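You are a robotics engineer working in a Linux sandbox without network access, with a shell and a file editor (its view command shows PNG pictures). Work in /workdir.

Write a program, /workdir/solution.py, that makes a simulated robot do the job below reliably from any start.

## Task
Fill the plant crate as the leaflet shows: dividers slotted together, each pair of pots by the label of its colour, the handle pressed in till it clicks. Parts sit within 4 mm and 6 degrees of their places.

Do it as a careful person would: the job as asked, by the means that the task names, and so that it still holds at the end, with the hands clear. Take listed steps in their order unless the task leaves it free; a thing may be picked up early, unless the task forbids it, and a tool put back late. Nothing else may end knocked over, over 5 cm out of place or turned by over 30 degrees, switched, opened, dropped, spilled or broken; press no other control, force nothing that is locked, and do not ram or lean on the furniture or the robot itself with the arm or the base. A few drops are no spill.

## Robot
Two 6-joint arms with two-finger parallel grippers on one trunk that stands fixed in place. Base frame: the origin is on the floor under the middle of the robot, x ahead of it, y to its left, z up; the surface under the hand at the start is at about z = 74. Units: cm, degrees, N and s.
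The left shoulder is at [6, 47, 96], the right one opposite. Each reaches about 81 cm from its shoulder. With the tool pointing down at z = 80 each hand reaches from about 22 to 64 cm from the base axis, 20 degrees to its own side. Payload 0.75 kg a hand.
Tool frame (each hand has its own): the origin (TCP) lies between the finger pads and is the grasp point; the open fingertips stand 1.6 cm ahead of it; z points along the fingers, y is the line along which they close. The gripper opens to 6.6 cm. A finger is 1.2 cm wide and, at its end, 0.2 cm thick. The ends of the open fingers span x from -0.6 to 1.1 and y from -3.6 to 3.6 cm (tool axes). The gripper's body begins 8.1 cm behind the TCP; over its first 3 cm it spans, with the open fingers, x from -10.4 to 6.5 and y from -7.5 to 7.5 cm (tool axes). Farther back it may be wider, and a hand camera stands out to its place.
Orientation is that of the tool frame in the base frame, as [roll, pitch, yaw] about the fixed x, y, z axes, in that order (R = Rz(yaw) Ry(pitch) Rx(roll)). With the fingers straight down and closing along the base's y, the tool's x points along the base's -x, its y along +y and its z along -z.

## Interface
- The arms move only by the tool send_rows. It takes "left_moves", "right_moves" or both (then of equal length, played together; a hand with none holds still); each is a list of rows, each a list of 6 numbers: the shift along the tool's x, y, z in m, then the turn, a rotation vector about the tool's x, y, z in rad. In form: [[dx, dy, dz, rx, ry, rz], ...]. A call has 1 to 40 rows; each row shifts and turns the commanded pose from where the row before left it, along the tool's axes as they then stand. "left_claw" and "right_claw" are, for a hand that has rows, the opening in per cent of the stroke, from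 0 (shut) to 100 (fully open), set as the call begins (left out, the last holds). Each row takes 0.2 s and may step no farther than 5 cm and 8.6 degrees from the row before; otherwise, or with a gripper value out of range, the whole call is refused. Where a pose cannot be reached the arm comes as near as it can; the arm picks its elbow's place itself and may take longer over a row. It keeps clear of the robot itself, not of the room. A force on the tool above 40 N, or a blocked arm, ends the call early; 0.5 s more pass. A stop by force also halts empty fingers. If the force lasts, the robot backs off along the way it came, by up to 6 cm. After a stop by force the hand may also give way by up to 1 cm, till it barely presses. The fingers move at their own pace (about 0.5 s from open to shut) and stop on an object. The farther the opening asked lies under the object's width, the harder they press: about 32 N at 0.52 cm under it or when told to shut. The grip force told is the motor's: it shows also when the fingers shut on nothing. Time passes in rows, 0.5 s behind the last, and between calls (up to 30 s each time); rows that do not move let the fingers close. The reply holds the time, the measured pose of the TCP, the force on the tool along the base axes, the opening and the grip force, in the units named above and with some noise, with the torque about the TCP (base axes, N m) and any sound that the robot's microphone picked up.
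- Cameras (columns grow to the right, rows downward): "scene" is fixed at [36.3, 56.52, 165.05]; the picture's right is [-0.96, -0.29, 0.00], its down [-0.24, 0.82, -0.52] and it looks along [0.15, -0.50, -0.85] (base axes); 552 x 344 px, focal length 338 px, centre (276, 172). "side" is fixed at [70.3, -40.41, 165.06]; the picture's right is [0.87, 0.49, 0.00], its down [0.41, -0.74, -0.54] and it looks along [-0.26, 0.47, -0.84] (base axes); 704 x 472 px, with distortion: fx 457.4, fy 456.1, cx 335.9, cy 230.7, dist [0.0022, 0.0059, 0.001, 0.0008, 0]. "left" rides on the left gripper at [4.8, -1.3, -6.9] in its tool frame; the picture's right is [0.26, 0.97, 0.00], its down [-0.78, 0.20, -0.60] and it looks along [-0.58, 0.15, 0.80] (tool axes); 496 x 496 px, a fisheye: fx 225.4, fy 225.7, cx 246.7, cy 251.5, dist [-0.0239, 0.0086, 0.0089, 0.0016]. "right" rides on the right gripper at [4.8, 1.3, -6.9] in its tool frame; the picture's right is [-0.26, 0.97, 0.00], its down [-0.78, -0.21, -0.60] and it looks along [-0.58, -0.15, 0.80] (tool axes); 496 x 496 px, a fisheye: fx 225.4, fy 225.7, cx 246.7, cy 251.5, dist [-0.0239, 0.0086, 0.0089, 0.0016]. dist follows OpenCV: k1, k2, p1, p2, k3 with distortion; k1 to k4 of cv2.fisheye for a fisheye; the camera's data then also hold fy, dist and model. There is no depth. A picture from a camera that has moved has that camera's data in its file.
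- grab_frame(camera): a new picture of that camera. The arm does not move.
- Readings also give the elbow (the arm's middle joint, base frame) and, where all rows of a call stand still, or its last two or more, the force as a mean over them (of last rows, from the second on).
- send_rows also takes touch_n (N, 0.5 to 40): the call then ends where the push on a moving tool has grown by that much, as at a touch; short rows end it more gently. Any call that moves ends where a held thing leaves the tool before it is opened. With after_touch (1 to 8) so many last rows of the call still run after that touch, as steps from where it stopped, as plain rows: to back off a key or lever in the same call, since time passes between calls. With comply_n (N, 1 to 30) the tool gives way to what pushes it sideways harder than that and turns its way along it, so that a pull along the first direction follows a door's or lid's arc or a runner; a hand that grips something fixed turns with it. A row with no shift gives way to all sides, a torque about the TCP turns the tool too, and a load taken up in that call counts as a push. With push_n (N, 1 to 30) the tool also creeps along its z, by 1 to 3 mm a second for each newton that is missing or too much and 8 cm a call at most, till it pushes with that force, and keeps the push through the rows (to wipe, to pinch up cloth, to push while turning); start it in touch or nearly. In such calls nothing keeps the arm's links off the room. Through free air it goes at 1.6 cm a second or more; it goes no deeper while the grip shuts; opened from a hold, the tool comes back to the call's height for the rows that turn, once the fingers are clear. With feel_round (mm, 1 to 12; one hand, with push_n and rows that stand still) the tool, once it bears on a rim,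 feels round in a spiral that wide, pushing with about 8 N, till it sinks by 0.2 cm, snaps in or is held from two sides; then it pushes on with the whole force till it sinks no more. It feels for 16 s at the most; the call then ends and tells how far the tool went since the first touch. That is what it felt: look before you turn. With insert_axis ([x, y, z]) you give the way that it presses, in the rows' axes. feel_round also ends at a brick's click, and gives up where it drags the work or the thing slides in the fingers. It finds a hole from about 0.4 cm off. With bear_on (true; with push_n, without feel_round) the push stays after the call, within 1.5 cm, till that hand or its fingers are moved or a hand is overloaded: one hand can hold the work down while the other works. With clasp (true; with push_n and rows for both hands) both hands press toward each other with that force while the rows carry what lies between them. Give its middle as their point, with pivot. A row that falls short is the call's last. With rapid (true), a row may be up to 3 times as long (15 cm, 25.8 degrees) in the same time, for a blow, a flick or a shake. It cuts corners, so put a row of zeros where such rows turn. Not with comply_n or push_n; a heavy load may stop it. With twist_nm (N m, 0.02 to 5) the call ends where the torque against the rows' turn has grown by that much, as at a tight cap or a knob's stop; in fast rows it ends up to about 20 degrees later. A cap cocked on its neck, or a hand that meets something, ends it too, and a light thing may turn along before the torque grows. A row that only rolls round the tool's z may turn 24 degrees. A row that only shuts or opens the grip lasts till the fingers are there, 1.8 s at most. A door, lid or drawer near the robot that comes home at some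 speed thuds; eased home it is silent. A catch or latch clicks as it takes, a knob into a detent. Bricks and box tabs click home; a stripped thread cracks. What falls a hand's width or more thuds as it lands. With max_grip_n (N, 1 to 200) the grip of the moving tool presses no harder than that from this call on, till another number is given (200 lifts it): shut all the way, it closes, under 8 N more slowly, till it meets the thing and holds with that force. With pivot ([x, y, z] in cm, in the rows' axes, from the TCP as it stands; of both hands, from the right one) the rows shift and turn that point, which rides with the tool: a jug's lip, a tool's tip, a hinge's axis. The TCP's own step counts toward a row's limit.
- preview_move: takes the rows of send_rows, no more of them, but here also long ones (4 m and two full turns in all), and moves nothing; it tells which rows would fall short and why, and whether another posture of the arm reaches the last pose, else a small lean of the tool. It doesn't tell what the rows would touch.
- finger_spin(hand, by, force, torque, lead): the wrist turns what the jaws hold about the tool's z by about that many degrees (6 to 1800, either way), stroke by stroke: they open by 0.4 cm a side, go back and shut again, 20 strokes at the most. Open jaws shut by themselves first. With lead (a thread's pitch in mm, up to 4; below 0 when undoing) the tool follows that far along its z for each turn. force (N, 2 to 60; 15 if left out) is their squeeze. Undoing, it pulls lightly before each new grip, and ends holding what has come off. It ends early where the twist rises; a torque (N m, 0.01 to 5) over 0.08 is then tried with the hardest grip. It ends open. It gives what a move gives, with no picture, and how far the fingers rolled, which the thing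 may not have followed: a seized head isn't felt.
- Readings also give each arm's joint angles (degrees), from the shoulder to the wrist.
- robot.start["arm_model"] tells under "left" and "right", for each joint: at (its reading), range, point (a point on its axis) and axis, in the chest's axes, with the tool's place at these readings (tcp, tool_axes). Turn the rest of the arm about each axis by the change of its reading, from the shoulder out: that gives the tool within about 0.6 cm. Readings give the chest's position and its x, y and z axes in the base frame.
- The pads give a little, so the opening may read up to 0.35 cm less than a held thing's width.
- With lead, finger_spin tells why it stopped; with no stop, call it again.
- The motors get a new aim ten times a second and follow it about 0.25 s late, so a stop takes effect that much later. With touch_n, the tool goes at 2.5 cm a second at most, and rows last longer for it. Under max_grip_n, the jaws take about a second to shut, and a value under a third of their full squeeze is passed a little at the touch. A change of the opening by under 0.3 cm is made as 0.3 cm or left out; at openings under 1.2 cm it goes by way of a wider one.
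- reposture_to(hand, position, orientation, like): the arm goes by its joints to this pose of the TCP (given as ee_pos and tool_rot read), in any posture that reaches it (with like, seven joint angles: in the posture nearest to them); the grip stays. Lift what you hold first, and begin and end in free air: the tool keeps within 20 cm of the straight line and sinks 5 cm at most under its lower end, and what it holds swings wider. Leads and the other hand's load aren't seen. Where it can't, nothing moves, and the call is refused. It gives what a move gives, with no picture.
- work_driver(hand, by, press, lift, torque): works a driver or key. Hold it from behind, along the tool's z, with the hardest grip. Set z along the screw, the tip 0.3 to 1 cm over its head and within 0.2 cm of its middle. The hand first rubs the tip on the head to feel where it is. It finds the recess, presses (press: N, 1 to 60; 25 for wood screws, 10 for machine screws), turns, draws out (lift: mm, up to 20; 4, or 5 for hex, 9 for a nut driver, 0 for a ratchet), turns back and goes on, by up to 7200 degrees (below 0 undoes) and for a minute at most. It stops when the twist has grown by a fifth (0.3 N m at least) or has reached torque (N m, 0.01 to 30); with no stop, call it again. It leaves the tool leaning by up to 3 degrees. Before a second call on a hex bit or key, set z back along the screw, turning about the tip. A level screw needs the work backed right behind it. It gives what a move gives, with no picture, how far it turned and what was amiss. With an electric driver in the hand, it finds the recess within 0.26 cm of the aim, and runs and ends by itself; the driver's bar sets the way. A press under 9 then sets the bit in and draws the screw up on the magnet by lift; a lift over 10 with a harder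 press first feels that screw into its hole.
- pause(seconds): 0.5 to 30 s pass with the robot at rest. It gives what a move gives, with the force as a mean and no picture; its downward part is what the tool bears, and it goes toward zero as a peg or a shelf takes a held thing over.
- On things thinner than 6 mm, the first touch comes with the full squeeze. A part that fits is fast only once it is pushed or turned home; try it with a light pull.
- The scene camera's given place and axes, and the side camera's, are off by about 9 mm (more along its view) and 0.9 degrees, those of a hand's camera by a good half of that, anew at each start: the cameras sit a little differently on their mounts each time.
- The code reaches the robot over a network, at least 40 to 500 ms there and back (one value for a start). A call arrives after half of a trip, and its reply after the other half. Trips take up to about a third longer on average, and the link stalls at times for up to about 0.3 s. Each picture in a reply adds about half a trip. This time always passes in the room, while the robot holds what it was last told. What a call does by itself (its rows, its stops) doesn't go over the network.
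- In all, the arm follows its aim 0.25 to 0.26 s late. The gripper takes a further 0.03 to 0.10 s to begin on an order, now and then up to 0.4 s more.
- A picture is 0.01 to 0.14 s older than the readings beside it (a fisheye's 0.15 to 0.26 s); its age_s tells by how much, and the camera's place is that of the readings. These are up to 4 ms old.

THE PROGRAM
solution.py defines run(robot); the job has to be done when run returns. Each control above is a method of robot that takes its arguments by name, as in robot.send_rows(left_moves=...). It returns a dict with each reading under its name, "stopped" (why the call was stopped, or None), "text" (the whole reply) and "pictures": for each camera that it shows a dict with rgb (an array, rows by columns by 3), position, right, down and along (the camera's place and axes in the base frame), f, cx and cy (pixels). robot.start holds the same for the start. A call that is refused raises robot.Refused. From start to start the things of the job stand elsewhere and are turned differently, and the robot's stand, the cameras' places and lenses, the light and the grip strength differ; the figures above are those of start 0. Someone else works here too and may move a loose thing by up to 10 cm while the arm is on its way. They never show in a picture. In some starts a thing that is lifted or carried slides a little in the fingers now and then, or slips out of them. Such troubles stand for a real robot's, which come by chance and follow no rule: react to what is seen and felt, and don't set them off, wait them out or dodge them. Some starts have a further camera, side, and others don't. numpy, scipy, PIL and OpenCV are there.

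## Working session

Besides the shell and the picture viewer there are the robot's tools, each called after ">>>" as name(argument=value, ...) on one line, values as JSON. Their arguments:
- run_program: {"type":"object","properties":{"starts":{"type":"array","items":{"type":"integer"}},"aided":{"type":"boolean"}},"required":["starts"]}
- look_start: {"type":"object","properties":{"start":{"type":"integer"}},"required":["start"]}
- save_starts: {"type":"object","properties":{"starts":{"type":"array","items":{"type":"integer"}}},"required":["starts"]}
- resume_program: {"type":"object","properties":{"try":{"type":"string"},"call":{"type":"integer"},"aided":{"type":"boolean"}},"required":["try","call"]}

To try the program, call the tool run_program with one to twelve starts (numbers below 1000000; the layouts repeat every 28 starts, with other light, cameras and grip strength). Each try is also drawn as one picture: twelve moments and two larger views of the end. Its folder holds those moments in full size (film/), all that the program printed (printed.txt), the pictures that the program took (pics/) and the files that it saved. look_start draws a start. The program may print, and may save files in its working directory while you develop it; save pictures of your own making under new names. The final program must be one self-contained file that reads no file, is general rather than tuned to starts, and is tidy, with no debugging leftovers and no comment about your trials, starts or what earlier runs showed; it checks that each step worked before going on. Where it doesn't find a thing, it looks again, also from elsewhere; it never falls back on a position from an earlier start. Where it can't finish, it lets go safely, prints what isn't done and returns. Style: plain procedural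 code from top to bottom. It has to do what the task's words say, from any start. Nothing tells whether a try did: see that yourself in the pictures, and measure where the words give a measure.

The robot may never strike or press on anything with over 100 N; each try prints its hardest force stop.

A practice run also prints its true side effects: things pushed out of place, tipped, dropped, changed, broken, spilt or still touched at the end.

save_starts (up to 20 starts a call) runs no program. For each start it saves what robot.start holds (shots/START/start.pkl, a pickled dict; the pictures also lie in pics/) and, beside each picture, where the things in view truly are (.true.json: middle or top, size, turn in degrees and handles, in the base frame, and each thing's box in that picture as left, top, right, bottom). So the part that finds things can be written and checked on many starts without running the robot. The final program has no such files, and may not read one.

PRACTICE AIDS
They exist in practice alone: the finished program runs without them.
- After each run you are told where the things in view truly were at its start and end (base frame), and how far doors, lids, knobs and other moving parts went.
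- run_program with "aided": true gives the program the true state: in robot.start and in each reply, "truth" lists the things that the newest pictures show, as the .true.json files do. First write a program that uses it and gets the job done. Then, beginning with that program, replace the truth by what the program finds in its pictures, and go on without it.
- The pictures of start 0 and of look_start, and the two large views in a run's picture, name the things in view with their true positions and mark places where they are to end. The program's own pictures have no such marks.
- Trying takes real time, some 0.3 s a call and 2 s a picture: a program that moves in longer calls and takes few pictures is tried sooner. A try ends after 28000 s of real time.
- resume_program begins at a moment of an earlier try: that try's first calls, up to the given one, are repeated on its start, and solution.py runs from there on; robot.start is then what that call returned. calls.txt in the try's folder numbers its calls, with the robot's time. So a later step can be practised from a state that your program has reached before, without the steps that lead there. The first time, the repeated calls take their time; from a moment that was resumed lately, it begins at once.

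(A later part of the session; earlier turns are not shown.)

```bash
cd /workdir; cat src/i_handle.py src/j_task.py dev/harness.py dev/x6.py dev/x7.py dev/lib.py dev/show.py dev/x5.py
```

```text
# ---------------------------------------------------------------- handling
# A grasp is the tool's pose in a part's axes.

TRAVEL = 4.0
CRUISE = 11.5
SOFT_GRIP = 10
HARD_GRIP = 200


def fingertips_at(place, rotation):
    return pose(place, rotation) @ pose((-0.28, 0, -TIP))


def aloft(job, hand, T, height):
    """T, raised till the fingertips and what they hold are that high over the board."""
    points = carry(hand.grip, job.things[hand.holds]["corners"]) if hand.holds else [(0, 0, TIP)]
    T = raised(T, max(0, job.poses["board"][2, 3] + height - carry(T, points)[:, 2].min()))
    return reachable(hand, T, REACH + 0.5)


def travel(job, hand, stops, height=CRUISE, **options):
    """Up, across and down to these stops."""
    way = [aloft(job, hand, T, height) for T in (true_pose(hand), stops[0])]
    return stroke(hand, way + stops, [2.5, TRAVEL] + [2.0] * len(stops), **options)


@lru_cache
def leaning(grasp_at):
    return np.array([grasp_at(lean) for lean in range(60)])


def least_lean(hand, grasp_at, places):
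    """The least lean at which a kind of grasp is within reach at all of the part's places."""
    need = np.max([stretch(hand, T @ leaning(grasp_at)) for T in places], axis=0)
    return int(np.argmax(need <= REACH)) if need.min() <= REACH else len(need)


def grasp_for(hand, grasp_at, places, lean):
    return grasp_at(np.clip(least_lean(hand, grasp_at, places), lean, 45))


def feet_of(job, hand, target, feet):
    """Where the held part's feet stand off their places, in the axes of its target."""
    return carry(inverse(target) @ true_pose(hand) @ hand.grip, feet) - feet


def line_up(job, hand, target, feet, play):
    """Kicks the waist and the wrist till the shoulder alone would lower the held part's feet to their places."""
    used = [0, SHOULDER, 4, 5]
    weight = 1 / np.array([*play, 0.3])
    for count in range(12):
        J = forward(hand, hand.joints)[1][:, used]
        arms = carry(hand.grip, feet) @ true_pose(hand)[:3, :3].T
        A = np.vstack([weight[:, None] * (target[:3, :3].T @ (J[:3] - skew(arm) @ J[3:])) for arm in arms])
        wanted = -(feet_of(job, hand, target, feet) * weight).ravel()
        turns = np.linalg.solve(A.T @ A + 100 * np.eye(4), A.T @ wanted) * (1, 0, 1, 1)
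        if np.abs(A @ turns).max() < 1:
            break
        effect = np.abs(A * turns).max(0)
        kicks = np.zeros(6)
        kicks[used] = turns * (effect >= min(0.6, effect.max()))
        kick(hand, kicks)
    trace("   lined up", count, round(np.abs(A @ turns).max(), 2), (feet_of(job, hand, target, feet) * 10).ravel().round(1))


def close_on(job, hand, name, belief, grasp, width, force):
    """From above the part, brings the open fingers to it and shuts them. Tells whether they hold it."""
    for height in (3.0, 0.0):
        T = job.poses[name] @ grasp
        if height and miss(hand, raised(T, 4.5)) < 1:
            continue
        move(hand, [raised(T, height)], 0.35, 1.0)
        if height:
            look(job, [hand], [belief()])
    trace("   grasp miss", step_between(T, true_pose(hand)) * MM)
    set_gap(hand, 0, max_grip_n=force)
    trace("   gap", hand.gap)
    met = look(job, [hand], [belief()])
    if not width - 0.3 < hand.gap < width + 0.3:
        return False
    hand.holds, hand.grip = name, inverse(true_pose(hand)) @ job.poses[name]
    return True


def let_go(job, hand, gap, rise=5.0):
    """Opens the fingers and draws them up."""
    place_riders(job)
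    hand.holds = None
    set_gap(hand, gap)
    T = true_pose(hand)
    stroke(hand, [raised(T, 1.5), reachable(hand, raised(T, rise), REACH + 0.5)], [0.8, 2.0])


def seated(job, name, shift, angle):
    return tie("crate", name, job.seats[name], shift, angle)


def set_on(job, hand, seat, feet, play, hands):
    """Holds the part a little over this pose in the crate, lines it up and lowers it.
    Returns how high its feet then are over that pose."""
    for _ in range(3):
        met = look(job, hands)
        off = feet_of(job, hand, job.poses["crate"] @ seat, feet)
        trace("   hover", (off * 10).ravel().round(1), "grip", (hand.grip[:3, 3] * 10).round(1))
        if 0.1 < off[:, 2].min() < 1.1 and np.abs(off[:, :2]).max() < 0.45 and np.ptp(off[:, 2]) < 0.35:
            break
        move(hand, [job.poses["crate"] @ raised(seat, 0.6) @ inverse(hand.grip)], 0.35, 0.7)
        hands = [hand]
    target = job.poses["crate"] @ seat
    line_up(job, hand, target, feet, play)
    sink(hand, feet_of(job, hand, target, feet)[:, 2].max() + 0.6)
    trace("   sunk", (feet_of(job, hand, target, feet) * 10).ravel().round(1))
    return feet_of(job, hand, target, feet)[:, 2].max()


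# ---------------------------------------------------------------- the job

CELLS = [(colour, pose((x, y, FLOOR))) for colour, y in ROWS.items() for x in (3.3, -3.3)]
LABEL_DEPTH = 2.0
SOCKET_DEPTH = 2.6


def short_grasp(lean):
    return fingertips_at((0, 2.0, 0.9), facing(-90, lean))


def long_grasp(lean):
    return fingertips_at((0, 5.2, 1.35), turn(y=-1.5) @ facing(-90, lean))


def label_grasp(lean):
    return fingertips_at((0, lean / 50, 6.6 + lean / 60), facing(-90, lean))


def wall_grasp(lean):
    return fingertips_at((-6.96, min(5.0, lean / 3), RIM - 1.6), facing(-90, lean))


def handle_grasp(lean):
    return pose((0, 1.5, HANDLE_BAR), turn(y=-lean) @ facing(-90, -6)) @ pose((-0.28, 0, -0.4))


def pot_grasp(lean):
    return pose((0, 0, 3.9), facing(0, lean)) @ pose((-0.2, 0, -0.8))


def turned_to(hand, T):
    """An upright pot's pose, turned so that its x points away from the hand's shoulder."""
    away = T[:2, 3] - hand.points[SHOULDER, :2]
    return pose(T[:3, 3], turn(z=np.degrees(np.arctan2(away[1], away[0])) - heading(T)) @ T[:3, :3])


def short_seat(y):
    return pose((0, y, FLOOR), turn(z=90))


def label_seat(colour):
    return pose((6.97, ROWS[colour], RIM - LABEL_DEPTH))


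def from_crate(crate, points):
    """How far these points are from the crate's walls and sockets, seen from above."""
    local = np.abs(carry(inverse(crate), points))[..., :2]
    return np.min([np.linalg.norm(np.maximum(local - half, 0), axis=-1) for half in ((7.5, 10.8), (1.4, 13))], axis=0)


def from_way(job, goal, points):
    """How far these points are from the area that the crate sweeps on its way to the goal."""
    step = step_between(job.poses["crate"], goal)
    return np.min([from_crate(nudge(job.poses["crate"], step * part), points) for part in np.linspace(0, 1, 12)], axis=0)


def work_place(job):
    """Pose of the crate on the board at which the arms reach all that goes into it without much lean."""
    left, right = job.hands
    board, best = job.poses["board"], (np.inf, None)
    rack = carry(board, [(x, RACK_Y - 10.5, 0) for x in (-12, -11, -10, 5)])
    for x in np.arange(-9.5, 2, 0.5):
        for y in np.arange(-10, 7, 0.5):
            for yaw in (0, 4, 8, 12):
                crate = board @ pose((x, y, 0), turn(z=yaw))
                leans = (least_lean(left, short_grasp, [crate @ short_seat(-3.3)]) / 26,
                         least_lean(left, label_grasp, [crate @ label_seat("yellow")]) / 34,
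                         least_lean(right, pot_grasp, [turned_to(right, crate @ CELLS[0][1])]) / 30)
                way = np.linalg.norm(crate[:2, 3] - job.poses["crate"][:2, 3])
                cost = max(*leans, 0.6) + 0.005 * way + 0.002 * yaw + 0.03 * max(0, -8 - x + yaw / 6)
                if cost < best[0] and from_crate(crate, rack).min() > 1.0:
                    best = (cost, crate)
    return best[1]


def pick_pot(job, hand, name, places):
    """Takes an upright pot by its rim, with a lean that also reaches these places."""
    job.poses[name] = turned_to(hand, job.poses[name])
    grasp = grasp_for(hand, pot_grasp, [job.poses[name]] + places, 10)
    travel(job, hand, [reachable(hand, raised(job.poses[name] @ grasp, 4.5), REACH + 0.5)], 8.5, gap=STROKE)
    met = look(job, [hand], [standing(job, name, 0.6, 0.1)])
    return met[name] > 0.4 and close_on(job, hand, name, lambda: standing(job, name, 0.3, 0.1), grasp, 4.4, SOFT_GRIP)


def park_pot(job, name, goal):
    """Sets a pot down on the nearest free spot out of the crate's way."""
    hand = job.hands[1]
    spots = carry(job.poses["board"], level_grid(12, 38)[::2, ::2].reshape(-1, 3))
    free = (from_way(job, goal, spots) > 6) & (np.linalg.norm(spots - hand.points[SHOULDER], axis=1) < 66)
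    for other in job.pots:
        if other != name:
            free &= np.linalg.norm(spots - job.poses[other][:3, 3], axis=1) > 9
    spot = min(spots[free], key=lambda spot: np.linalg.norm(spot - job.poses[name][:3, 3]))
    place = turned_to(hand, pose(spot, job.poses["board"][:3, :3]))
    if not pick_pot(job, hand, name, [place]):
        raise Trouble("pot not picked")
    travel(job, hand, [raised(place, 1.5) @ inverse(hand.grip)], 7.0)
    look(job, [hand])
    stroke(hand, [raised(place, -0.3) @ inverse(hand.grip)], 0.5, True)
    let_go(job, hand, STROKE)
    job.poses[name] = place
    look(job, [hand], [standing(job, name, 0.4, 0.1)])


def shift_crate(job, goal):
    """Draws the crate to the goal by its near wall."""
    left, right = job.hands
    for name in job.pots:
        if from_way(job, goal, job.poses[name][:3, 3]) < 4:
            park_pot(job, name, goal)
    travel(job, right, [watch_pose(job, goal)])
    grasp = grasp_for(left, wall_grasp, [job.poses["crate"], goal], 0)
    travel(job, left, [reachable(left, raised(job.poses["crate"] @ grasp, 4.5), REACH + 0.5)], gap=3.6)
    look(job, [left])
    move(left, [job.poses["crate"] @ grasp], 0.35, 1.0)
    set_gap(left, 0, max_grip_n=HARD_GRIP)
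    trace("   gap", left.gap)
    grip = inverse(true_pose(left)) @ job.poses["crate"]
    stroke(left, [raised(true_pose(left), 0.3), raised(goal, 0.3) @ inverse(grip), goal @ inverse(grip)], [0.3, 1.2, 0.3])
    now = inverse(job.poses["board"]) @ true_pose(left) @ grip
    job.poses["crate"] = job.poses["board"] @ pose((*now[:2, 3], 0), turn(z=heading(now)))
    let_go(job, left, 3.6)
    look(job, [left, right])
    trace("crate at", step_between(goal, job.poses["crate"]) * DEG)


def watch_pose(job, crate):
    """Where the right hand is out of the way and has the crate in view."""
    return reachable(job.hands[1], crate @ pose((-9, -19, 14), facing(50, 25)))


def pick_racked(job, hand, name, grasp, width, gap):
    travel(job, hand, [reachable(hand, raised(job.poses[name] @ grasp, 4.5), REACH + 0.5)], gap=gap)
    met = look(job, [hand], [racked(job, name)])
    return met[name] > 0.4 and close_on(job, hand, name, lambda: racked(job, name), grasp, width, HARD_GRIP)


def enter(job, name, seat, depth, grasp_at, lean, feet, play, width, gap):
    """Takes a part from the rack and brings its feet into their openings, which lie so far over their seat."""
    left, right = job.hands
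    mouth = raised(seat, depth)
    grasp = grasp_for(left, grasp_at, [raised(job.poses[name], 3), job.poses["crate"] @ raised(mouth, 0.6)], lean)
    if not pick_racked(job, left, name, grasp, width, gap):
        raise Trouble(name + " not picked")
    stroke(left, [raised(true_pose(left), 3)], 0.7)
    travel(job, left, [job.poses["crate"] @ raised(mouth, 1.0) @ inverse(left.grip)])
    loosen(left)
    checkpoint(job)
    for attempt in range(6):
        if set_on(job, left, mouth, feet, play, [left, right]) < -0.15:
            checkpoint(job)
            return
        sink(left, -0.9)
    raise Trouble(name + " not entered")


def fit_divider(job, name, seat, grasp_at, half):
    left, right = job.hands
    feet = np.array([(0, half, 0), (0, -half, 0)])
    enter(job, name, seat, RIM - FLOOR, grasp_at, 10, feet, (0.03, 0.05), 0.35, 2.4)
    stroke(left, [job.poses["crate"] @ raised(seat, 0.5) @ inverse(left.grip)], 0.5, True)
    set_on(job, left, seat, feet, (0.08, 0.03), [left])
    let_go(job, left, 2.0, 4)
    job.seats[name] = seat
    look(job, [left, right], [seated(job, name, 0.1, 0.7)])
    trace(name, "seated", step_between(seat, job.seats[name]) * MM)


def fit_label(job, name, colour):
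    left, right = job.hands
    seat, feet = label_seat(colour), np.array([(0, 0.5, 0), (0, -0.5, 0)])
    enter(job, name, seat, LABEL_DEPTH, label_grasp, 16, feet, (0.025, 0.025), 0.25, 2.4)
    stroke(left, [job.poses["crate"] @ raised(seat, -1.0) @ inverse(left.grip)], 0.5, True)
    trace("   down", feet_of(job, left, job.poses["crate"] @ seat, feet).ravel() * 10)
    let_go(job, left, 2.0, 4)
    job.seats[name] = seat
    look(job, [left, right], [seated(job, name, (0.05, 0.05, 0.5), 1.5)])
    trace(name, "seated", step_between(seat, job.seats[name]) * MM)


def fit_handle(job):
    left, right = job.hands
    name, seat, feet = "handle", pose((0, 0, 3.85 - SOCKET_DEPTH)), np.array([(0, 11.9, 0), (0, -11.9, 0)])
    enter(job, name, seat, SOCKET_DEPTH, handle_grasp, 0, feet, (0.04, 0.04), 1.75, 4.5)
    for extra in (0.5, 2, 4, 6):
        reply = stroke(left, [job.poses["crate"] @ raised(seat, -extra) @ inverse(left.grip)], 0.5, True)
        trace("   down", feet_of(job, left, job.poses["crate"] @ seat, feet).ravel() * 10, reply["left_contact_force"])


def plant_pot(job, name, cell):
    hand = job.hands[1]
    seat = inverse(job.poses["crate"]) @ turned_to(hand, job.poses["crate"] @ cell)
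    if not pick_pot(job, hand, name, [job.poses["crate"] @ raised(seat, 3)]):
        raise Trouble("pot not picked")
    travel(job, hand, [job.poses["crate"] @ raised(seat, 3.8) @ inverse(hand.grip)], 7.5)
    look(job, [hand])
    stroke(hand, [job.poses["crate"] @ raised(seat, 0.6) @ inverse(hand.grip)], 0.8)
    set_on(job, hand, seat, np.zeros((1, 3)), (0.08, 0.08), [hand])
    let_go(job, hand, 5.8, 4)
    job.seats[name] = seat
    look(job, [hand], [seated(job, name, (0.3, 0.3, 0.05), 0.3)])
    trace(name, "seated", step_between(seat, job.seats[name]) * MM)


def plant_pots(job):
    left, right = job.hands
    travel(job, left, [lookout(job, left, 24, -45)], gap=STROKE)
    for colour, cell in CELLS:
        loose = [name for name in job.pots if name not in job.seats]
        name = max(loose, key=lambda name: job.pots[name][list(ROWS).index(colour)] / job.pots[name].sum())
        plant_pot(job, name, cell)
        checkpoint(job)


def label_colours(job):
    """Which label has which colour."""
    head = np.array([(0, y, z) for y in np.linspace(-1.6, 1.6, 7) for z in (6.8, 7.4, 8.0)])
    names = [name for name in job.things if name.startswith("label")]
    votes = np.array([tint_of(job, job.views, carry(job.poses[name], head),
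                              ({key: thing for key, thing in job.things.items() if key != name}, job.poses))
                      for name in names])
    trace("label votes", votes.round().tolist())
    return {list(ROWS)[colour]: names[k] for k, colour in zip(*linear_sum_assignment(votes, maximize=True))}



# ---- development harness
import pickle,time,os
np.set_printoptions(suppress=True,linewidth=220,precision=2)
DEG=np.array([1,1,1,57.3,57.3,57.3]); MM=np.array([10,10,10,57.3,57.3,57.3])
class Counted:
    def __init__(s,robot,n=0): s.robot,s.n,s.start,s.Refused,s.last=robot,n,robot.start,robot.Refused,robot.start
    def __getattr__(s,k):
        f=getattr(s.robot,k)
        def g(**a):
            r=f(**a); s.n+=1; s.last=r
            if r.get('truth'): s.truth=r['truth']
            if r.get('stopped'): print('  STOP',s.n,r['stopped'])
            for key in r:
                if 'sound' in key or 'reach' in key: print('  KEY',s.n,key,r[key])
            return r
        return g
def draw(pic,cam,things,poses,names=None,s=2):
    im=cv2.resize(pic['rgb'][:,:,::-1],None,fx=s,fy=s,interpolation=cv2.INTER_CUBIC)
    for n in names or things:
        if not len(things[n]['edges']): continue
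        l=scan(pic,cam,n,things,poses,2)
        if l is None: continue
        o,t=nearest_edges(l['strength'])
        for (u,v),oo,tt in zip(l['uv'],o,t):
            cv2.circle(im,(int((u+.5)*s*16-8),int((v+.5)*s*16-8)),int(7*s),(0,255,0) if abs(oo)<.9 and tt>.3 else (0,0,255),-1,cv2.LINE_AA,4)
    return im
def frozen(job):
    hands=[SimpleNamespace(**{k:v for k,v in vars(h).items() if k!='robot'}) for h in job.hands]
    d={k:v for k,v in vars(job).items() if k not in('robot','hands','views')}
    d['views']=[({k:v for k,v in p.items() if k!='smooth'},c,n) for p,c,n in job.views]
    return dict(d,hands=hands,n=job.robot.n)
VERB=1
def trace_look(job,tally):
    if VERB: print(f'  look {job.robot.n}',' '.join(f'{c[0]}:{n.split()[0][:5]} {a}/{b}' for (c,n),(a,b) in tally.items()))
    pickle.dump(frozen(job),open(f'look_{job.robot.n:03d}.pkl','wb'))
def checkpoint(job):
    pickle.dump(frozen(job),open(f'look_{job.robot.n:03d}.pkl','wb')); print('checkpoint',job.robot.n)
def thaw(robot,path):
    d=pickle.load(open(path,'rb')); robot=Counted(robot,d.pop('n')); job=SimpleNamespace(**d,robot=robot)
    for h in job.hands: h.robot=robot
    return job
def true_of(job,word): return [(t['centre'],t['yaw'],t['tilt']) for t in getattr(job.robot,'truth',[]) if word in t['name']]
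def new_job(robot):
    robot=Counted(robot)
    return SimpleNamespace(robot=robot,hands=[make_hand(robot,n) for n in('left','right')],things={},poses={},seats={},pots={},views=[])
def stage(job,k):
    L,R=job.hands
    if k==0:
        survey(job); look(job,[L,R],[racked(job,n) for n in rack_parts()]); job.labels=label_colours(job); gather_pots(job)
    if k==1: shift_crate(job,work_place(job))
    if k==2: fit_divider(job,'first short divider',short_seat(-3.3),short_grasp,6.7)
    if k==3: fit_divider(job,'second short divider',short_seat(3.3),short_grasp,6.7)
    if k==4: fit_divider(job,'long divider',pose((0,0,FLOOR)),long_grasp,10)
    if k==5: plant_pots(job)
    if k==6: travel(job,R,[watch_pose(job,job.poses['crate'])],gap=STROKE)
    if k in(6,7,8): c=['yellow','green','purple'][k-6]; fit_label(job,job.labels[c],c)
    if k==9: fit_handle(job)
    print('STAGE',k,'done at',job.robot.last.get('time'),end=' '); checkpoint(job)
def run(robot):
    job=new_job(robot)
    for k in range(10): stage(job,k)
import glob,pickle,json,os,time
for _f in sorted(glob.glob('/workdir/src/[a-y]_*.py')): exec(compile(open(_f).read(),_f,'exec'))
np.set_printoptions(precision=2,suppress=True,linewidth=200)
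def load(f):
    c=json.load(open(f[:-4]+'.json')); c['rgb']=cv2.imread(f)[:,:,::-1].copy(); return c
def cam_pose(c): return pose(c['position'],Rotation.from_matrix(np.array([c['right'],c['down'],c['along']]).T).as_matrix())
def truth(s):
    th={}
    for f in glob.glob(f'/workdir/shots/{s}/pics/*.true.json'):
        for t in json.load(open(f))['things']: th[(t['name'],tuple(t['centre']))]=t
    return list(th.values())
def start(s): return pickle.load(open(f'/workdir/shots/{s}/start.pkl','rb'))
def draw(pic,cam,things,poses,names=None,s=3):
    im=cv2.resize(pic['rgb'][:,:,::-1],None,fx=s,fy=s,interpolation=cv2.INTER_CUBIC)
    for n in names or things:
        if not len(things[n]['edges']): continue
        l=scan(pic,cam,n,things,poses,2)
        if l is None: continue
        o,t=nearest_edges(l['strength'])
        for (u,v),oo,tt in zip(l['uv'],o,t):
            cv2.circle(im,(int((u+.5)*s*16-8),int((v+.5)*s*16-8)),int(7*s),(0,255,0) if abs(oo)<.9 and tt>.3 else (0,0,255),-1,cv2.LINE_AA,4)
    return im
exec(compile(open('/workdir/dev/harness.py').read(),'harness','exec'))
def rundir(n): return sorted(glob.glob(f'/workdir/runs/{n}*'))[-1] if '_' not in n else sorted(glob.glob(f'/workdir/runs/{n.split("_")[0]}*_start{n.split("_")[1]}'))[-1]
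def job_at(run,n): return thaw(SimpleNamespace(start=None,Refused=None),f'{rundir(run)}/look_{int(n):03d}.pkl')
# show.py run n[:cam][:x0,y0,x1,y1] ... [-s scale] [-c cols] [-raw]   (crop in the turned picture)
from lib import *
import sys
a=sys.argv[1:]; s=2; cols=2; raw=False
if '-s' in a: i=a.index('-s'); s=float(a[i+1]); del a[i:i+2]
if '-c' in a: i=a.index('-c'); cols=int(a[i+1]); del a[i:i+2]
if '-raw' in a: a.remove('-raw'); raw=True
ims=[]
for w in a[1:]:
    w=w.split(':'); job=job_at(a[0],w[0])
    for p,c,_ in job.views:
        if len(w)>1 and w[1] and c[0]!=w[1]: continue
        im=(cv2.resize(p['rgb'][:,:,::-1],None,fx=s,fy=s,interpolation=cv2.INTER_CUBIC) if raw else draw(p,c,job.things,job.poses,s=s))[::-1,::-1]
        x0,y0,x1,y1=[int(float(v)*s) for v in (w[2].split(',') if len(w)>2 else (0,100,496,496))]
        im=im[y0:y1,x0:x1].copy(); cv2.putText(im,f'{w[0]} {c}',(3,14),0,0.5,(0,255,255),1); ims.append(im)
H=max(i.shape[0] for i in ims);W=max(i.shape[1] for i in ims)
ims=[np.pad(i,((0,H-i.shape[0]),(0,W-i.shape[1]),(0,0))) for i in ims]; cols=min(cols,len(ims))
while len(ims)%cols: ims.append(ims[0]*0)
cv2.imwrite('/workdir/dev/m1.png',np.vstack([np.hstack(ims[i:i+cols]) for i in range(0,len(ims),cols)]))
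LEVER=np.array([55,55,30,15,20,7.])
def ring(hand,T,gain=1):
    J=forward(hand,hand.joints)[1]; c=nudge(T,hand.sag); n=14
    cmds=[nudge(c,J@((hand.friction*(1.5-0.9*i/(n-1))+0.25/LEVER*(1-i/(n-1)))*(-1)**i*np.array([1,1,-1,1,1,1]))) for i in range(n)]
    send(hand,cmds+[c]); hand.sag=hand.sag+gain*step_between(hand.read,T); hand.aim=hand.read
def inch(hand,turns,hold,back):
    J,before=forward(hand,hand.joints)[1],hand.read
    moving=np.flatnonzero(turns); way=(turns[moving]>0).astype(int)
    push=turns.copy(); push[moving]+=np.sign(turns[moving])*hand.kicks[way,moving]
    rest=nudge(hand.read,hand.sag)
    send(hand,[nudge(rest,J@push)]*hold+[nudge(rest,J@turns*back)])
    done=np.linalg.solve(J,step_between(before,hand.read))
    hand.kicks[way,moving]=np.clip(hand.kicks[way,moving]+0.4*(turns-done)[moving]*np.sign(turns[moving]),0,hand.friction[moving]+0.015)
    hand.sag=hand.sag-J@(done*(turns==0))
    return done
def lower(hand, angle, rows=4):
    J=forward(hand,hand.joints)[1][:,1]; f=hand.friction[1]*np.sign(angle); c=nudge(hand.read,hand.sag)
    send(hand,[nudge(c,J*(f+angle*k/rows)) for k in range(1,rows+1)]+[nudge(c,J*(f+angle))]*2+[nudge(c,J*angle)])
def run(robot):
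    job=thaw(robot,'/workdir/runs/013_start12/look_048.pkl'); L,R=job.hands
    stroke(L,[nudge(true_pose(L),np.r_[0,0,5,0,0,0])])
    T0=L.read; J=forward(L,L.joints)[1]; rng=np.random.default_rng(2); log=[]
    feet=np.array([(6.7,0,0),(-6.7,0,0)])+(1.8,0,-1)
    def err(T): s=step_between(L.read,T); return s[:3]+np.cross(s[3:],feet)
    for hold,back in((1,1),(1,0.5),(2,1)):
        L.kicks=np.tile(L.friction,(2,1))
        for k in range(6):
            T=nudge(T0,J@(rng.uniform(-0.15,0.15,6)/LEVER)); ring(L,T); e0=err(T); ring(L,T,0.6); e1=err(T)
            for n in range(10):
                e=err(T)
                if (np.abs(e[:,:2])<(0.04,0.03)).all(): break
                A=np.vstack([(J[:3]-skew(p)@J[3:])[:2][:,[0,4,5]] for p in feet]); t=np.zeros(6); t[[0,4,5]]=np.linalg.lstsq(A,e[:,:2].ravel(),rcond=None)[0]
                m=np.abs(t)*LEVER; t[m<min(0.018,m.max())]=0
                d=inch(L,t,hold,back); log.append((hold,back,t,d))
            e=err(T); b=L.read; send(L,[nudge(L.read,L.sag)]*8); c=err(b); b=L.read; lower(L,0.008); d=np.linalg.solve(J,step_between(b,L.read))*LEVER*10
            print(hold,back,'ring',(e0[0]*10).round(1),(e1[0]*10).round(1),'n',n,(e[:,:2].ravel()*10).round(1),'creep',(c[0]*10).round(1),'lower',d.round(1))
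        print(np.degrees(L.kicks[:,[0,4,5]]).ravel())
    pickle.dump(log,open('log.pkl','wb'))
```

```bash
cd /workdir; ls runs | tail -8; ls runs/019_start21 | head -20; ls runs/019_start21/film; cat runs/019_start21/printed.txt | cut -c1-190 | head -150
```

```text
015_start12
016_start12
017_start4
018_start0
018_start3
019_start0
019_start21
019_start3
calls.txt
film
film.png
look_016.pkl
look_018.pkl
look_020.pkl
look_023.pkl
look_025.pkl
look_029.pkl
look_031.pkl
look_034.pkl
look_036.pkl
look_040.pkl
look_043.pkl
look_054.pkl
look_056.pkl
look_059.pkl
look_062.pkl
look_064.pkl
look_067.pkl
00_0s.png
01_26s.png
02_52s.png
03_93s.png
04_117s.png
05_154s.png
06_197s.png
07_245s.png
08_306s.png
09_420s.png
10_520s.png
11_631s.png
left cal 0.88 friction [0.35 0.9  0.55 0.15 0.4  0.3 ]
right cal 0.94 friction [0.15 1.   0.4  0.3  0.3  0.1 ]
locate left 0 0.88
crate 0.95
locate right 0 0.78
  look 16 l:board 300/366 l:crate 250/292 l:long 295/309 l:handl 72/104 l:first 191/219 l:secon 192/220 l:label 117/136 l:label 130/136 l:label 111/136 r:board 106/162 r:crate 200/277 r:long
label votes [[21.0, 0.0, 0.0], [0.0, 0.0, 19.0], [0.0, 17.0, 0.0]]
  pot? [  6. -39.] 0.66 0.82 [  4.75 -37.36   2.21] 1.0
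  pot? [-14.  -2.] 0.62 0.87 [-13.9   -1.85   2.21] 1.0
  pot? [ -2. -34.] 0.59 0.83 [ -3.05 -32.14   2.18] 1.0
  pot? [-12.  -9.] 0.55 0.88 [-11.9   -9.15   2.22] 1.0
  pot? [-12. -31.] 0.19 0.83 [-13.74 -30.34   2.2 ] 1.0
pot 1 [  4.76 -37.36   0.01] 1.0 [81.  0.  0.]
pot 2 [-13.9   -1.85   0.01] 1.0 [  0. 109.   0.]
pot 3 [ -3.05 -32.14  -0.02] 1.0 [ 0.  0. 75.]
pot 4 [-11.9   -9.15   0.02] 1.0 [ 0.  0. 73.]
pot 5 [-13.74 -30.34   0.  ] 1.0 [11.  0.  0.]
  look 18 r:board 109/114 r:crate 218/276
  pot? [ 17. -32.] 0.64 0.66 [ 14.93 -31.65   2.2 ] 1.0
pot 6 [ 14.93 -31.65   0.  ] 1.0 [ 0. 91.  0.]
STAGE 0 done at None checkpoint 18
  look 20 r:board 165/219 r:crate 203/248 r:pot 70/80
   grasp miss [ 0.42  1.86  1.26  0.32 -0.14  0.11]
   gap 4.44
  look 23 r:board 88/126 r:crate 147/169 r:pot 53/71
  look 25 r:board 27/29 r:crate 126/224 r:pot 58/71
  look 29 r:board 70/74 r:crate 217/312 r:pot 73/81
  look 31 r:board 129/162 r:crate 139/236 r:pot 71/80
   grasp miss [-0.17 -0.38  2.49 -0.01 -0.15  0.1 ]
   gap 4.43
  look 34 r:board 86/98 r:crate 113/198 r:pot 54/72
  look 36 r:board 11/11 r:crate 76/84 r:pot 57/72
  look 40 r:board 18/18 r:crate 115/138 r:pot 72/81
  look 43 l:board 18/18 l:crate 188/202
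   gap 1.07
  look 54 l:board 27/28 l:crate 215/233 r:board 104/110 r:crate 136/220
crate at [ 0.39  0.06 -0.   -0.   -0.    0.25]
STAGE 1 done at None checkpoint 54
  look 56 l:board 113/149 l:crate 23/23 l:first 124/142
   grasp miss [-0.72 -2.43  0.19 -0.04 -0.26 -0.37]
   gap 0.31
  look 59 l:board 65/90 l:first 58/73
checkpoint 62
  look 64 l:board 107/123 l:crate 231/233 l:first 72/78 r:board 52/54 r:crate 114/146 r:first 94/136
   hover [ 0.4  0.2  9.  -0.7  0.2  9.4] grip [-12.1   0.3  28.7]
   lined up 2 0.94 [-2.8 -0.9  9.2 -2.6 -0.9 10.6]
   sunk [ 1.4  1.7 -8.8  1.7  1.7 -9.3]
checkpoint 67
  look 69 l:board 38/53 l:crate 152/167 l:first 50/55
   hover [0.2 1.8 2.9 0.5 1.8 1.8] grip [-9.9  0.2 28.6]
   lined up 11 2.9 [-0.6  0.8  0.8  0.1  0.8  0.2]
   sunk [-0.8  0.7  0.8  0.2  0.7  0.2]
  look 86 l:board 92/107 l:crate 242/242 l:first 89/110 r:board 51/52 r:crate 142/170 r:first 118/161
first short divider seated [-0.79  0.12  0.41 -0.13 -0.31 -0.22]
STAGE 2 done at None checkpoint 86
  look 88 l:board 126/175 l:secon 153/166
   grasp miss [-1.38 -2.27  0.64  0.11  0.17 -0.58]
   gap 0.31
  look 91 l:board 68/95 l:secon 58/73
checkpoint 94
  look 96 l:board 110/151 l:crate 211/214 l:secon 73/78 r:board 97/103 r:crate 124/181 r:secon 81/124
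   hover [ 2.8  0.5 10.3  1.   0.5 11.7] grip [-12.7   0.3  28.8]
   lined up 1 0.75 [-2.9 -1.8 10.6 -3.3 -1.7 13.2]
   sunk [ 1.8  1.4 -5.7  1.6  1.4 -5.6]
checkpoint 98
  look 100 l:board 79/94 l:crate 117/122 l:secon 51/57
   hover [-0.4  2.2  5.2  0.3  2.2  4.2] grip [-10.    0.2  28.5]
   lined up 9 0.27 [-1.4 -1.   4.2 -1.7 -1.   4.9]
   sunk [ 0.4 -0.5  0.4 -0.2 -0.5  0.6]
  look 114 l:board 100/139 l:crate 210/210 l:secon 83/115 r:board 100/104 r:crate 143/215 r:secon 92/121
second short divider seated [-1.3   0.51  0.34 -0.09 -0.28 -0.21]
STAGE 3 done at None checkpoint 114
  look 116 l:board 169/214 l:long 142/156
   grasp miss [-1.47 -2.38  0.19  0.08 -0.11 -0.71]
   gap 0.31
  look 119 l:board 81/118 l:long 63/78
checkpoint 122
  look 124 l:board 21/21 l:crate 168/174 l:long 78/82 r:board 100/106 r:crate 173/211 r:long 192/230
   hover [ 2.7  4.2 13.7 -0.7  4.2 12.4] grip [-42.4  -0.4  37.5]
  look 126 l:board 20/20 l:crate 169/177 l:long 73/82
   hover [ 0.3 -2.6  4.4 -0.1 -2.6  5.1] grip [-42.4  -0.5  37.8]
   lined up 11 1.21 [ 0.7 -0.6  4.9  0.6 -0.6  6.5]
   sunk [-1.   1.6 -1.9 -1.8  1.6 -2.2]
checkpoint 139
  look 141 l:board 14/14 l:crate 138/154 l:long 42/60
   hover [-1.1  1.2  4.5 -1.3  1.3  9.1] grip [-41.4  -0.4  38. ]
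  look 143 l:board 14/14 l:crate 142/157 l:long 51/65
   hover [-1.   1.2  7.3 -0.4  1.3 12.1] grip [-41.1   0.   37.1]
  look 145 l:board 14/14 l:crate 137/153 l:long 53/61
   hover [0.  1.3 3.4 0.7 1.3 5.4] grip [-41.9   0.3  36.6]
   lined up 1 0.86 [ 1.8 -1.3  3.4  1.9 -1.3  7. ]
   sunk [ 1.8 -1.2  2.3  2.1 -1.2  5.5]
  look 151 l:board 22/22 l:crate 173/180 l:long 97/105 r:board 103/109 r:crate 185/220 r:long 142/169
long divider seated [ 0.68 -0.06  0.4  -0.03 -0.07  0.01]
STAGE 4 done at None checkpoint 151
  look 154 r:board 21/21 r:pot 68/80
   grasp miss [ 2.06  0.43  2.08  0.24 -0.28 -0.18]
   gap 4.41
  look 157 r:board 11/11 r:pot 50/70
  look 159 r:board 123/135 r:crate 137/139 r:pot 52/72
  look 161 r:board 100/118 r:crate 68/86 r:pot 33/71
   hover [-1.3  1.   1.3] grip [18.8 -0.7 45.9]
   lined up 1 0.69 [ 0.3 -0.5  2.5]
   sunk [-0.6 -0.9  1.1]
  look 166 r:board 187/206 r:crate 166/167 r:pot 62/80
pot 1 seated [ 0.47 -0.56  0.07 -0.    0.01  0.  ]
checkpoint 166
  look 168 r:board 62/62 r:crate 18/21 r:pot 71/81
  look 170 r:board 53/55 r:crate 17/17 r:pot 67/79
   grasp miss [ 0.66  0.72  0.48 -0.06 -0.12  0.02]
   gap 4.43
  look 173 r:board 34/35 r:pot 55/72
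  look 175 r:board 126/168 r:crate 122/123 r:pot 53/72
  look 177 r:board 120/163 r:crate 130/133 r:pot 44/72
   hover [-0.7  0.1  0.2] grip [10.5 -0.3 46.4]
  look 179 r:board 120/166 r:crate 124/131 r:pot 43/72
   hover [ 0.2 -0.7  6.6] grip [10.7 -0.3 46.3]
   lined up 3 0.99 [1.8 0.2 7.9]
   sunk [-1.1 -0.7  0.5]
  look 186 r:board 150/210 r:crate 176/190 r:pot 65/81
pot 5 seated [-0.39 -0.56  0.07 -0.04  0.01  0.  ]
checkpoint 186
  look 188 r:board 30/30 r:pot 73/81
   grasp miss [ 0.16  0.91  0.66 -0.05 -0.37 -0.1 ]
   gap 4.42
  look 191 r:board 14/14 r:pot 52/72
  look 193 r:board 81/83 r:crate 129/134 r:pot 52/72
  look 195 r:board 67/70 r:crate 115/117 r:pot 50/72
   hover [ 0.4 -1.1  4.2] grip [ 9.8 -0.4 48.2]
   lined up 2 0.27 [0.5 0.2 1.9]
   sunk [0.1 0.5 0.2]
  look 201 r:board 105/109 r:crate 178/180 r:pot 70/81
pot 6 seated [-1.02  0.43  0.13 -0.07  0.03  0.  ]
checkpoint 201
  look 203 r:board 94/99 r:crate 99/138 r:pot 73/81
   grasp miss [-0.05  1.8   2.58  0.49  0.   -0.11]
   gap 4.43
  look 206 r:board 42/46 r:crate 98/115 r:pot 55/70
  look 208 r:board 151/170 r:crate 215/218 r:pot 51/72
  look 210 r:board 137/164 r:crate 140/154 r:pot 47/71
   hover [-0.1  0.4  4.2] grip [10.9 -0.6 48.9]
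   lined up 2 0.58 [2.2 0.5 5.1]
   sunk [1.8 0.  0.4]
  look 216 r:board 173/212 r:crate 224/230 r:pot 66/81
pot 2 seated [ 1.67  1.51  0.13 -0.03  0.05  0.  ]
checkpoint 216
  look 218 r:board 30/30 r:crate 113/121 r:pot 73/81
   grasp miss [ 0.49 -0.1   1.41  0.06 -0.14 -0.08]
   gap 4.44
  look 221 r:board 17/17 r:crate 13/13 r:pot 55/72
```

View /workdir/runs/019_start21/film.png

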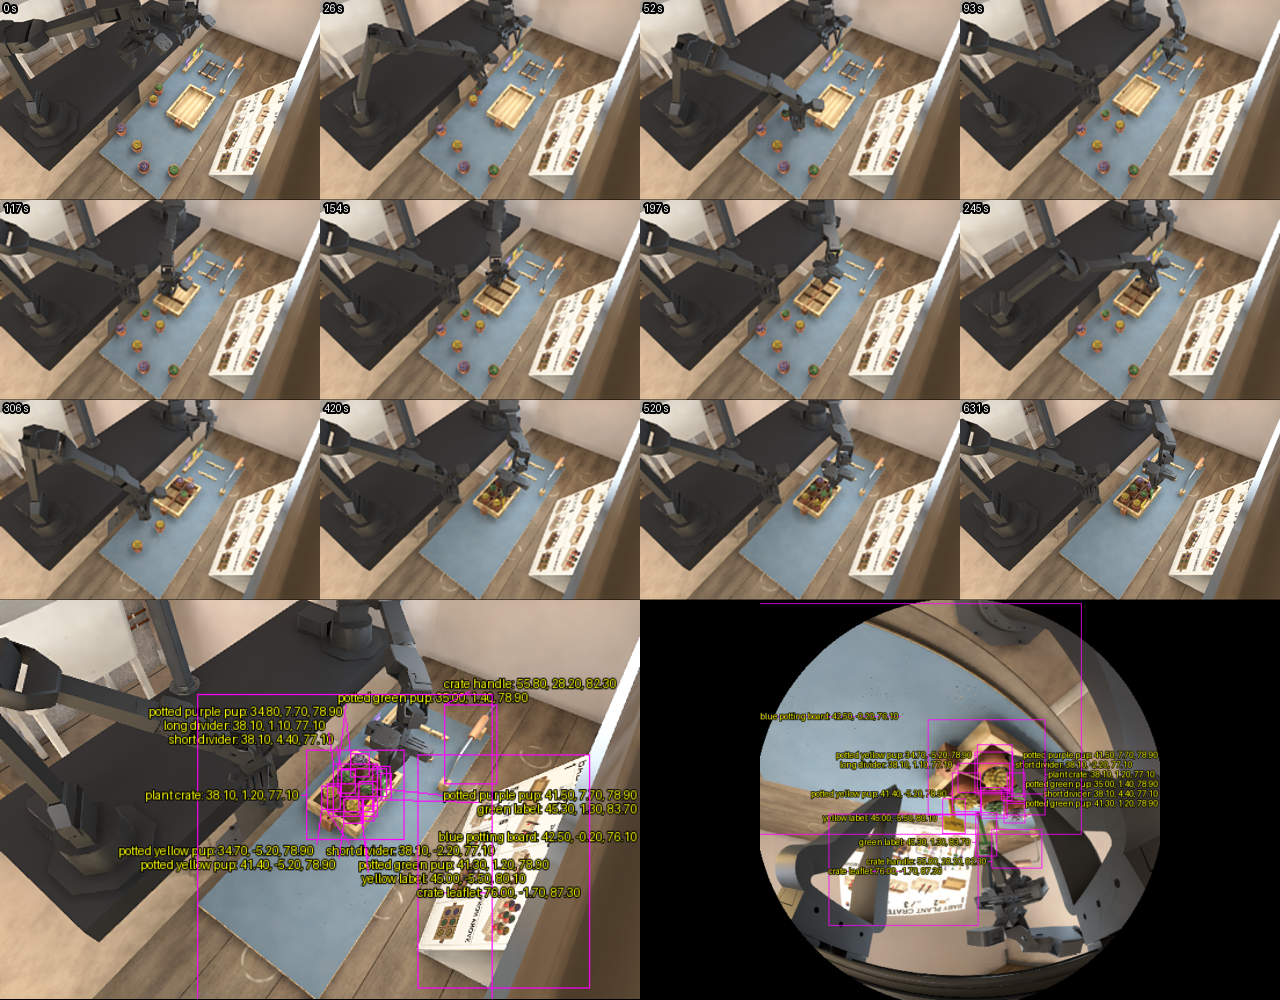

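```bash
cd /workdir; cat runs/019_start21/printed.txt | cut -c1-190 | sed -n '165,290p'; head -30 runs/019_start21/calls.txt | cut -c1-200
```

```text
   hover [-0.7 -0.7  5.5] grip [ 8.7 -0.4 46.7]
   lined up 1 0.71 [2.8 0.6 6.3]
   sunk [1.3 0.3 0.2]
  look 244 r:board 147/166 r:crate 169/182 r:pot 65/80
pot 3 seated [-0.5   1.2   0.05 -0.02  0.03  0.  ]
checkpoint 244
STAGE 5 done at None checkpoint 244
  look 247 l:board 199/289 l:crate 48/58 l:label 122/133
   grasp miss [ 1.04 -0.86  1.26  0.25 -0.14 -0.09]
   gap 0.18
  look 250 l:board 180/253 l:label 70/80
checkpoint 253
  look 255 l:board 33/33 l:crate 157/163 l:label 101/110 r:board 129/138 r:crate 119/140 r:label 88/136
   hover [0.7 4.8 0.8 0.7 4.8 0.5] grip [29.7 -0.4 84.6]
  look 257 l:board 35/35 l:crate 155/158 l:label 102/110
   hover [3.5 0.2 6.5 3.5 0.2 6.5] grip [30.2 -0.3 84.5]
   lined up 11 4.7 [ 1.4 -2.7 17.1  1.4 -2.7 17.1]
   sunk [-3.3  1.2  1.4 -3.2  1.2  1.1]
  look 273 l:board 33/33 l:crate 166/166 l:label 95/110 r:board 127/138 r:crate 108/143 r:label 82/135
   hover [-6.1  0.4  4.  -6.1  0.4  3.8] grip [29.6 -0.2 84.6]
  look 277 l:board 35/35 l:crate 159/161 l:label 100/110
   hover [-2.7 -1.7  5.3 -2.7 -1.7  5.3] grip [30.2 -0.1 84.4]
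   lined up 9 0.81 [ 2.2 -2.6 13.3  2.1 -2.6 13.4]
   sunk [ 0.3 -0.8  5.8  0.3 -0.8  5.8]
  look 290 l:board 38/38 l:crate 160/163 l:label 102/109 r:board 119/138 r:crate 96/144 r:label 100/147
   hover [ 2.4 -4.5 15.4  2.4 -4.4 15.7] grip [29.  -0.  84.5]
  look 293 l:board 35/35 l:crate 163/167 l:label 101/108
   hover [ 0.2 -1.4  7.7  0.2 -1.4  7.9] grip [27.9  0.2 84.8]
   lined up 11 5.66 [ 8.6 -9.3 75.8  8.5 -9.3 76.5]
  KEY 306 left hand out of reach, approached as far as the arm can row 3 (row 3: the arm is stretched; short by 2.0 cm and 2.0 degrees)
   sunk [ 3.4 -4.6 37.7  3.4 -4.6 38. ]
  look 309 l:board 45/45 l:crate 161/161 l:label 103/110 r:board 130/141 r:crate 89/147 r:label 96/150
   hover [ 8.2 -8.1 51.4  8.1 -8.1 51.9] grip [30.  -0.2 83.5]
  look 313 l:board 34/34 l:crate 157/158 l:label 102/110
   hover [-1.9  0.3  3.5 -1.8  0.3  3.4] grip [30.  -0.3 83.5]
   lined up 11 5.78 [ 0.   0.4 -0.3 -0.   0.4 -0.1]
   sunk [ 1.3 -0.5 -0.1  1.3 -0.5  0.2]
  look 329 l:board 33/34 l:crate 142/149 l:label 98/109 r:board 124/139 r:crate 102/144 r:label 97/145
   hover [ 2.4 -1.5  0.2  2.5 -1.5  0.7] grip [28.9 -0.1 83.9]
  look 334 l:board 35/35 l:crate 162/162 l:label 104/110
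   hover [-0.8  1.4  5.4 -0.8  1.4  5.2] grip [30.  -0.2 83.4]
   lined up 5 0.86 [ 0.7 -0.5  2.4  0.6 -0.5  2.3]
   sunk [ 1.  -0.9  0.2  1.  -0.9  0.2]
  look 343 l:board 34/34 l:crate 152/156 l:label 101/109 r:board 127/138 r:crate 122/144 r:label 100/145
   hover [ 2.6 -2.6  4.4  2.6 -2.6  4.5] grip [29.   0.  83.6]
   lined up 8 0.75 [ 0.2 -0.2  0.2  0.1 -0.2  0.2]
   sunk [-0.4  1.  -6.9 -0.5  1.  -6.9]
checkpoint 352
   down [ 1.61 -1.39 -5.49  1.58 -1.39 -5.43]
  look 357 l:board 34/34 l:crate 151/154 l:label 109/124 r:board 122/134 r:crate 118/142 r:label 84/131
label 2 seated [ 0.11 -0.16 -5.89  0.39 -0.03 -0.04]
STAGE 6 done at None checkpoint 357
  look 359 l:board 175/260 l:crate 53/57 l:label 117/134
   grasp miss [ 0.81  0.69  1.75 -0.   -0.1   0.07]
   gap 0.18
  look 363 l:board 124/173 l:label 74/81
checkpoint 366
  look 368 l:board 32/32 l:crate 178/182 l:label 96/109 r:board 125/133 r:crate 120/141 r:label 112/142
   hover [-0.2  4.  11.9 -0.   4.  11.7] grip [19.3 -0.3 86.2]
  look 370 l:board 30/30 l:crate 170/174 l:label 89/107
   hover [ 1.8 -0.9  6.4  1.8 -0.9  6.6] grip [17.6  0.2 86.6]
   lined up 11 4.52 [ 0.4 -0.4  4.3  0.4 -0.4  4.4]
   sunk [-1.1 -0.4 -0.5 -1.1 -0.4 -0.5]
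  look 386 l:board 29/29 l:crate 145/148 l:label 98/108 r:board 119/132 r:crate 107/131 r:label 103/142
   hover [-2.8 -1.5 -0.1 -2.7 -1.5 -0.1] grip [18.4  0.1 86.1]
  look 388 l:board 30/30 l:crate 171/174 l:label 93/108
   hover [-0.5 -1.9  7.5 -0.5 -1.9  7.6] grip [17.9  0.2 86.3]
   lined up 11 11.29 [-0.3 -2.5  5.8 -0.3 -2.5  5.8]
   sunk [-1.8 -2.2 -0.2 -1.7 -2.2 -0.4]
  look 404 l:board 29/29 l:crate 150/153 l:label 100/108 r:board 119/133 r:crate 109/129 r:label 92/142
   hover [-3.2 -4.4  1.3 -3.1 -4.4  1.1] grip [18.2  0.2 86. ]
   lined up 11 6.76 [-0.3 -2.8  5.2 -0.2 -2.8  4.8]
   sunk [-1.1 -3.4  0.6 -0.9 -3.3  0.1]
  look 420 l:board 29/29 l:crate 144/146 l:label 102/108 r:board 120/133 r:crate 117/136 r:label 108/141
   hover [-2.3 -5.   1.5 -2.2 -5.   1.1] grip [18.6 -0.  85.6]
  look 422 l:board 30/30 l:crate 147/150 l:label 99/109
   hover [-2.9  0.8  0.9 -2.8  0.8  0.7] grip [20.1 -0.2 85.4]
  look 425 l:board 31/31 l:crate 179/182 l:label 98/109
   hover [-1.4 -4.2  8.8 -1.4 -4.2  8.8] grip [19.6 -0.1 85.5]
   lined up 11 0.87 [ 0.5 -0.8  3.2  0.5 -0.8  3.3]
   sunk [-0.5  0.5 -0.2 -0.6  0.5 -0.2]
  look 440 l:board 31/31 l:crate 178/182 l:label 89/108 r:board 119/132 r:crate 116/139 r:label 102/142
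   hover [ 1.7 -2.6  8.8  1.7 -2.6  9.1] grip [18.7  0.  85.4]
   lined up 7 0.85 [ 0.3 -0.3  0.4  0.3 -0.3  0.7]
   sunk [ 0.4 -0.4 -0.1  0.4 -0.4  0.2]
  look 451 l:board 32/32 l:crate 188/191 l:label 90/108 r:board 119/132 r:crate 113/142 r:label 111/144
   hover [ 1.6 -3.6 10.6  1.5 -3.6 11.1] grip [18.6  0.1 85.5]
   lined up 11 4.6 [3.1 0.2 3.8 3.1 0.2 4.3]
   sunk [2.6 0.4 0.3 2.6 0.4 0.8]
Traceback (most recent call last):
  File "solution.py", line 1433, in run
    for k in range(10): stage(job,k)
                        ~~~~~^^^^^^^
  File "solution.py", line 1428, in stage
    if k in(6,7,8): c=['yellow','green','purple'][k-6]; fit_label(job,job.labels[c],c)
                                                        ~~~~~~~~~^^^^^^^^^^^^^^^^^^^^^
  File "solution.py", line 1318, in fit_label
    enter(job, name, seat, LABEL_DEPTH, label_grasp, 16, feet, (0.025, 0.025), 0.25, 2.4)
    ~~~~~^^^^^^^^^^^^^^^^^^^^^^^^^^^^^^^^^^^^^^^^^^^^^^^^^^^^^^^^^^^^^^^^^^^^^^^^^^^^^^^^
  File "solution.py", line 1300, in enter
    raise Trouble(name + " not entered")
<run_path>.Trouble: label 3 not entered
1 3.9 s send_rows
2 5.3 s send_rows
3 6.7 s send_rows
4 7.5 s send_rows
5 7.7 s grab_frame
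6 9.2 s send_rows
7 9.3 s grab_frame
8 11.5 s send_rows
9 12.9 s send_rows
10 14.5 s send_rows
11 15.4 s send_rows
12 15.5 s grab_frame
13 17.0 s send_rows
14 17.1 s grab_frame
15 18.1 s grab_frame
16 18.3 s grab_frame
17 21.8 s send_rows
18 22.0 s grab_frame
19 26.3 s send_rows
20 26.4 s grab_frame
21 28.6 s send_rows
22 31.1 s send_rows
23 31.2 s grab_frame
24 34.9 s send_rows
25 35.0 s grab_frame
26 37.2 s send_rows
27 38.5 s send_rows
28 40.7 s send_rows
29 40.9 s grab_frame
30 43.3 s send_rows
```

```bash
cd /workdir; grep -v '^  look\|pot?' runs/019_start0/printed.txt | cut -c1-150 | sed -n '14,60p'; ls runs/019_start0/*.pkl | tr '\n' ' ' | sed 's/runs.019_start0.look_//g'; cat runs/019_start21/pics/*255*.true.json 2>/dev/null | head -c 600; ls runs/019_start21/pics | head
```

```text
   grasp miss [-0.35 -1.41 -1.3  -0.08  0.13 -0.11]
   gap 4.42
   grasp miss [0.21 0.83 0.23 0.32 0.07 0.07]
   gap 4.42
   gap 1.08
crate at [ 0.35  0.26  0.   -0.   -0.   -0.06]
STAGE 1 done at None checkpoint 52
   grasp miss [-2.62 -1.49  1.33 -0.15  0.22 -0.34]
   gap 0.3
checkpoint 60
   hover [4.6 1.4 3.4 3.8 1.4 5.9] grip [-15.5   0.3  29.5]
   hover [-0.6  0.   5.1 -0.5  0.   5.2] grip [-15.5   0.4  29.9]
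   lined up 11 3.07 [-1.5 -1.3  4.4 -1.3 -1.3  8.2]
   sunk [ 1.8 -0.7 -1.4  2.7 -0.6  1.8]
   hover [ 1.7 -1.1  6.1  2.8 -1.1  6.7] grip [-15.3   0.3  29.5]
   lined up 11 1.8 [-1.9 -2.3  8.  -1.5 -2.2 13.2]
   sunk [ 1.6 -1.6 -1.3  2.5 -1.6  3.4]
   hover [ 0.7 -1.3  7.7  1.5 -1.3  9.2] grip [-14.9   0.3  30. ]
   lined up 3 0.44 [-2.2 -1.3  7.1 -2.  -1.3 10.1]
   sunk [ 1.3 -0.9 -0.6  2.  -0.9  2. ]
   hover [ 1.  -1.4  5.9  2.1 -1.4  7. ] grip [-14.6   0.3  30.2]
   lined up 1 0.66 [-1.6 -1.3  5.6 -1.6 -1.2  7.7]
   sunk [ 1.6 -1.3 -0.2  1.9 -1.3  1.7]
   hover [ 1.7 -1.6  6.2  2.1 -1.6  6.7] grip [-14.4   0.2  30.3]
   lined up 11 1.86 [-2.5 -1.4  7.7 -1.8 -1.4 11.3]
   sunk [ 1.9 -0.8 -0.1  2.4 -0.8  3.2]
   hover [ 2.3 -1.4  5.5  3.1 -1.3  8.6] grip [-14.3   0.2  30.6]
   lined up 11 2.34 [-1.7 -1.6  8.4 -1.3 -1.5 15. ]
   sunk [ 1.9 -1.4 -1.7  2.6 -1.2  4.2]
Traceback (most recent call last):
  File "solution.py", line 1433, in run
    for k in range(10): stage(job,k)
                        ~~~~~^^^^^^^
  File "solution.py", line 1423, in stage
    if k==2: fit_divider(job,'first short divider',short_seat(-3.3),short_grasp,6.7)
             ~~~~~~~~~~~^^^^^^^^^^^^^^^^^^^^^^^^^^^^^^^^^^^^^^^^^^^^^^^^^^^^^^^^^^^^
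  File "solution.py", line 1306, in fit_divider
    enter(job, name, seat, RIM - FLOOR, grasp_at, 10, feet, (0.03, 0.05), 0.35, 2.4)
    ~~~~~^^^^^^^^^^^^^^^^^^^^^^^^^^^^^^^^^^^^^^^^^^^^^^^^^^^^^^^^^^^^^^^^^^^^^^^^^^^
  File "solution.py", line 1300, in enter
    raise Trouble(name + " not entered")
<run_path>.Trouble: first short divider not entered
016.pkl 018.pkl 020.pkl 024.pkl 026.pkl 030.pkl 032.pkl 035.pkl 037.pkl 041.pkl 044.pkl 052.pkl 054.pkl 057.pkl 060.pkl 062.pkl 064.pkl 080.pkl 096.pkl 103.pkl 108.pkl 124.pkl 000_left.json
000_left.png
000_right.json
000_right.png
000_scene.json
000_scene.png
000_side.json
000_side.png
006_left.json
006_left.png
```

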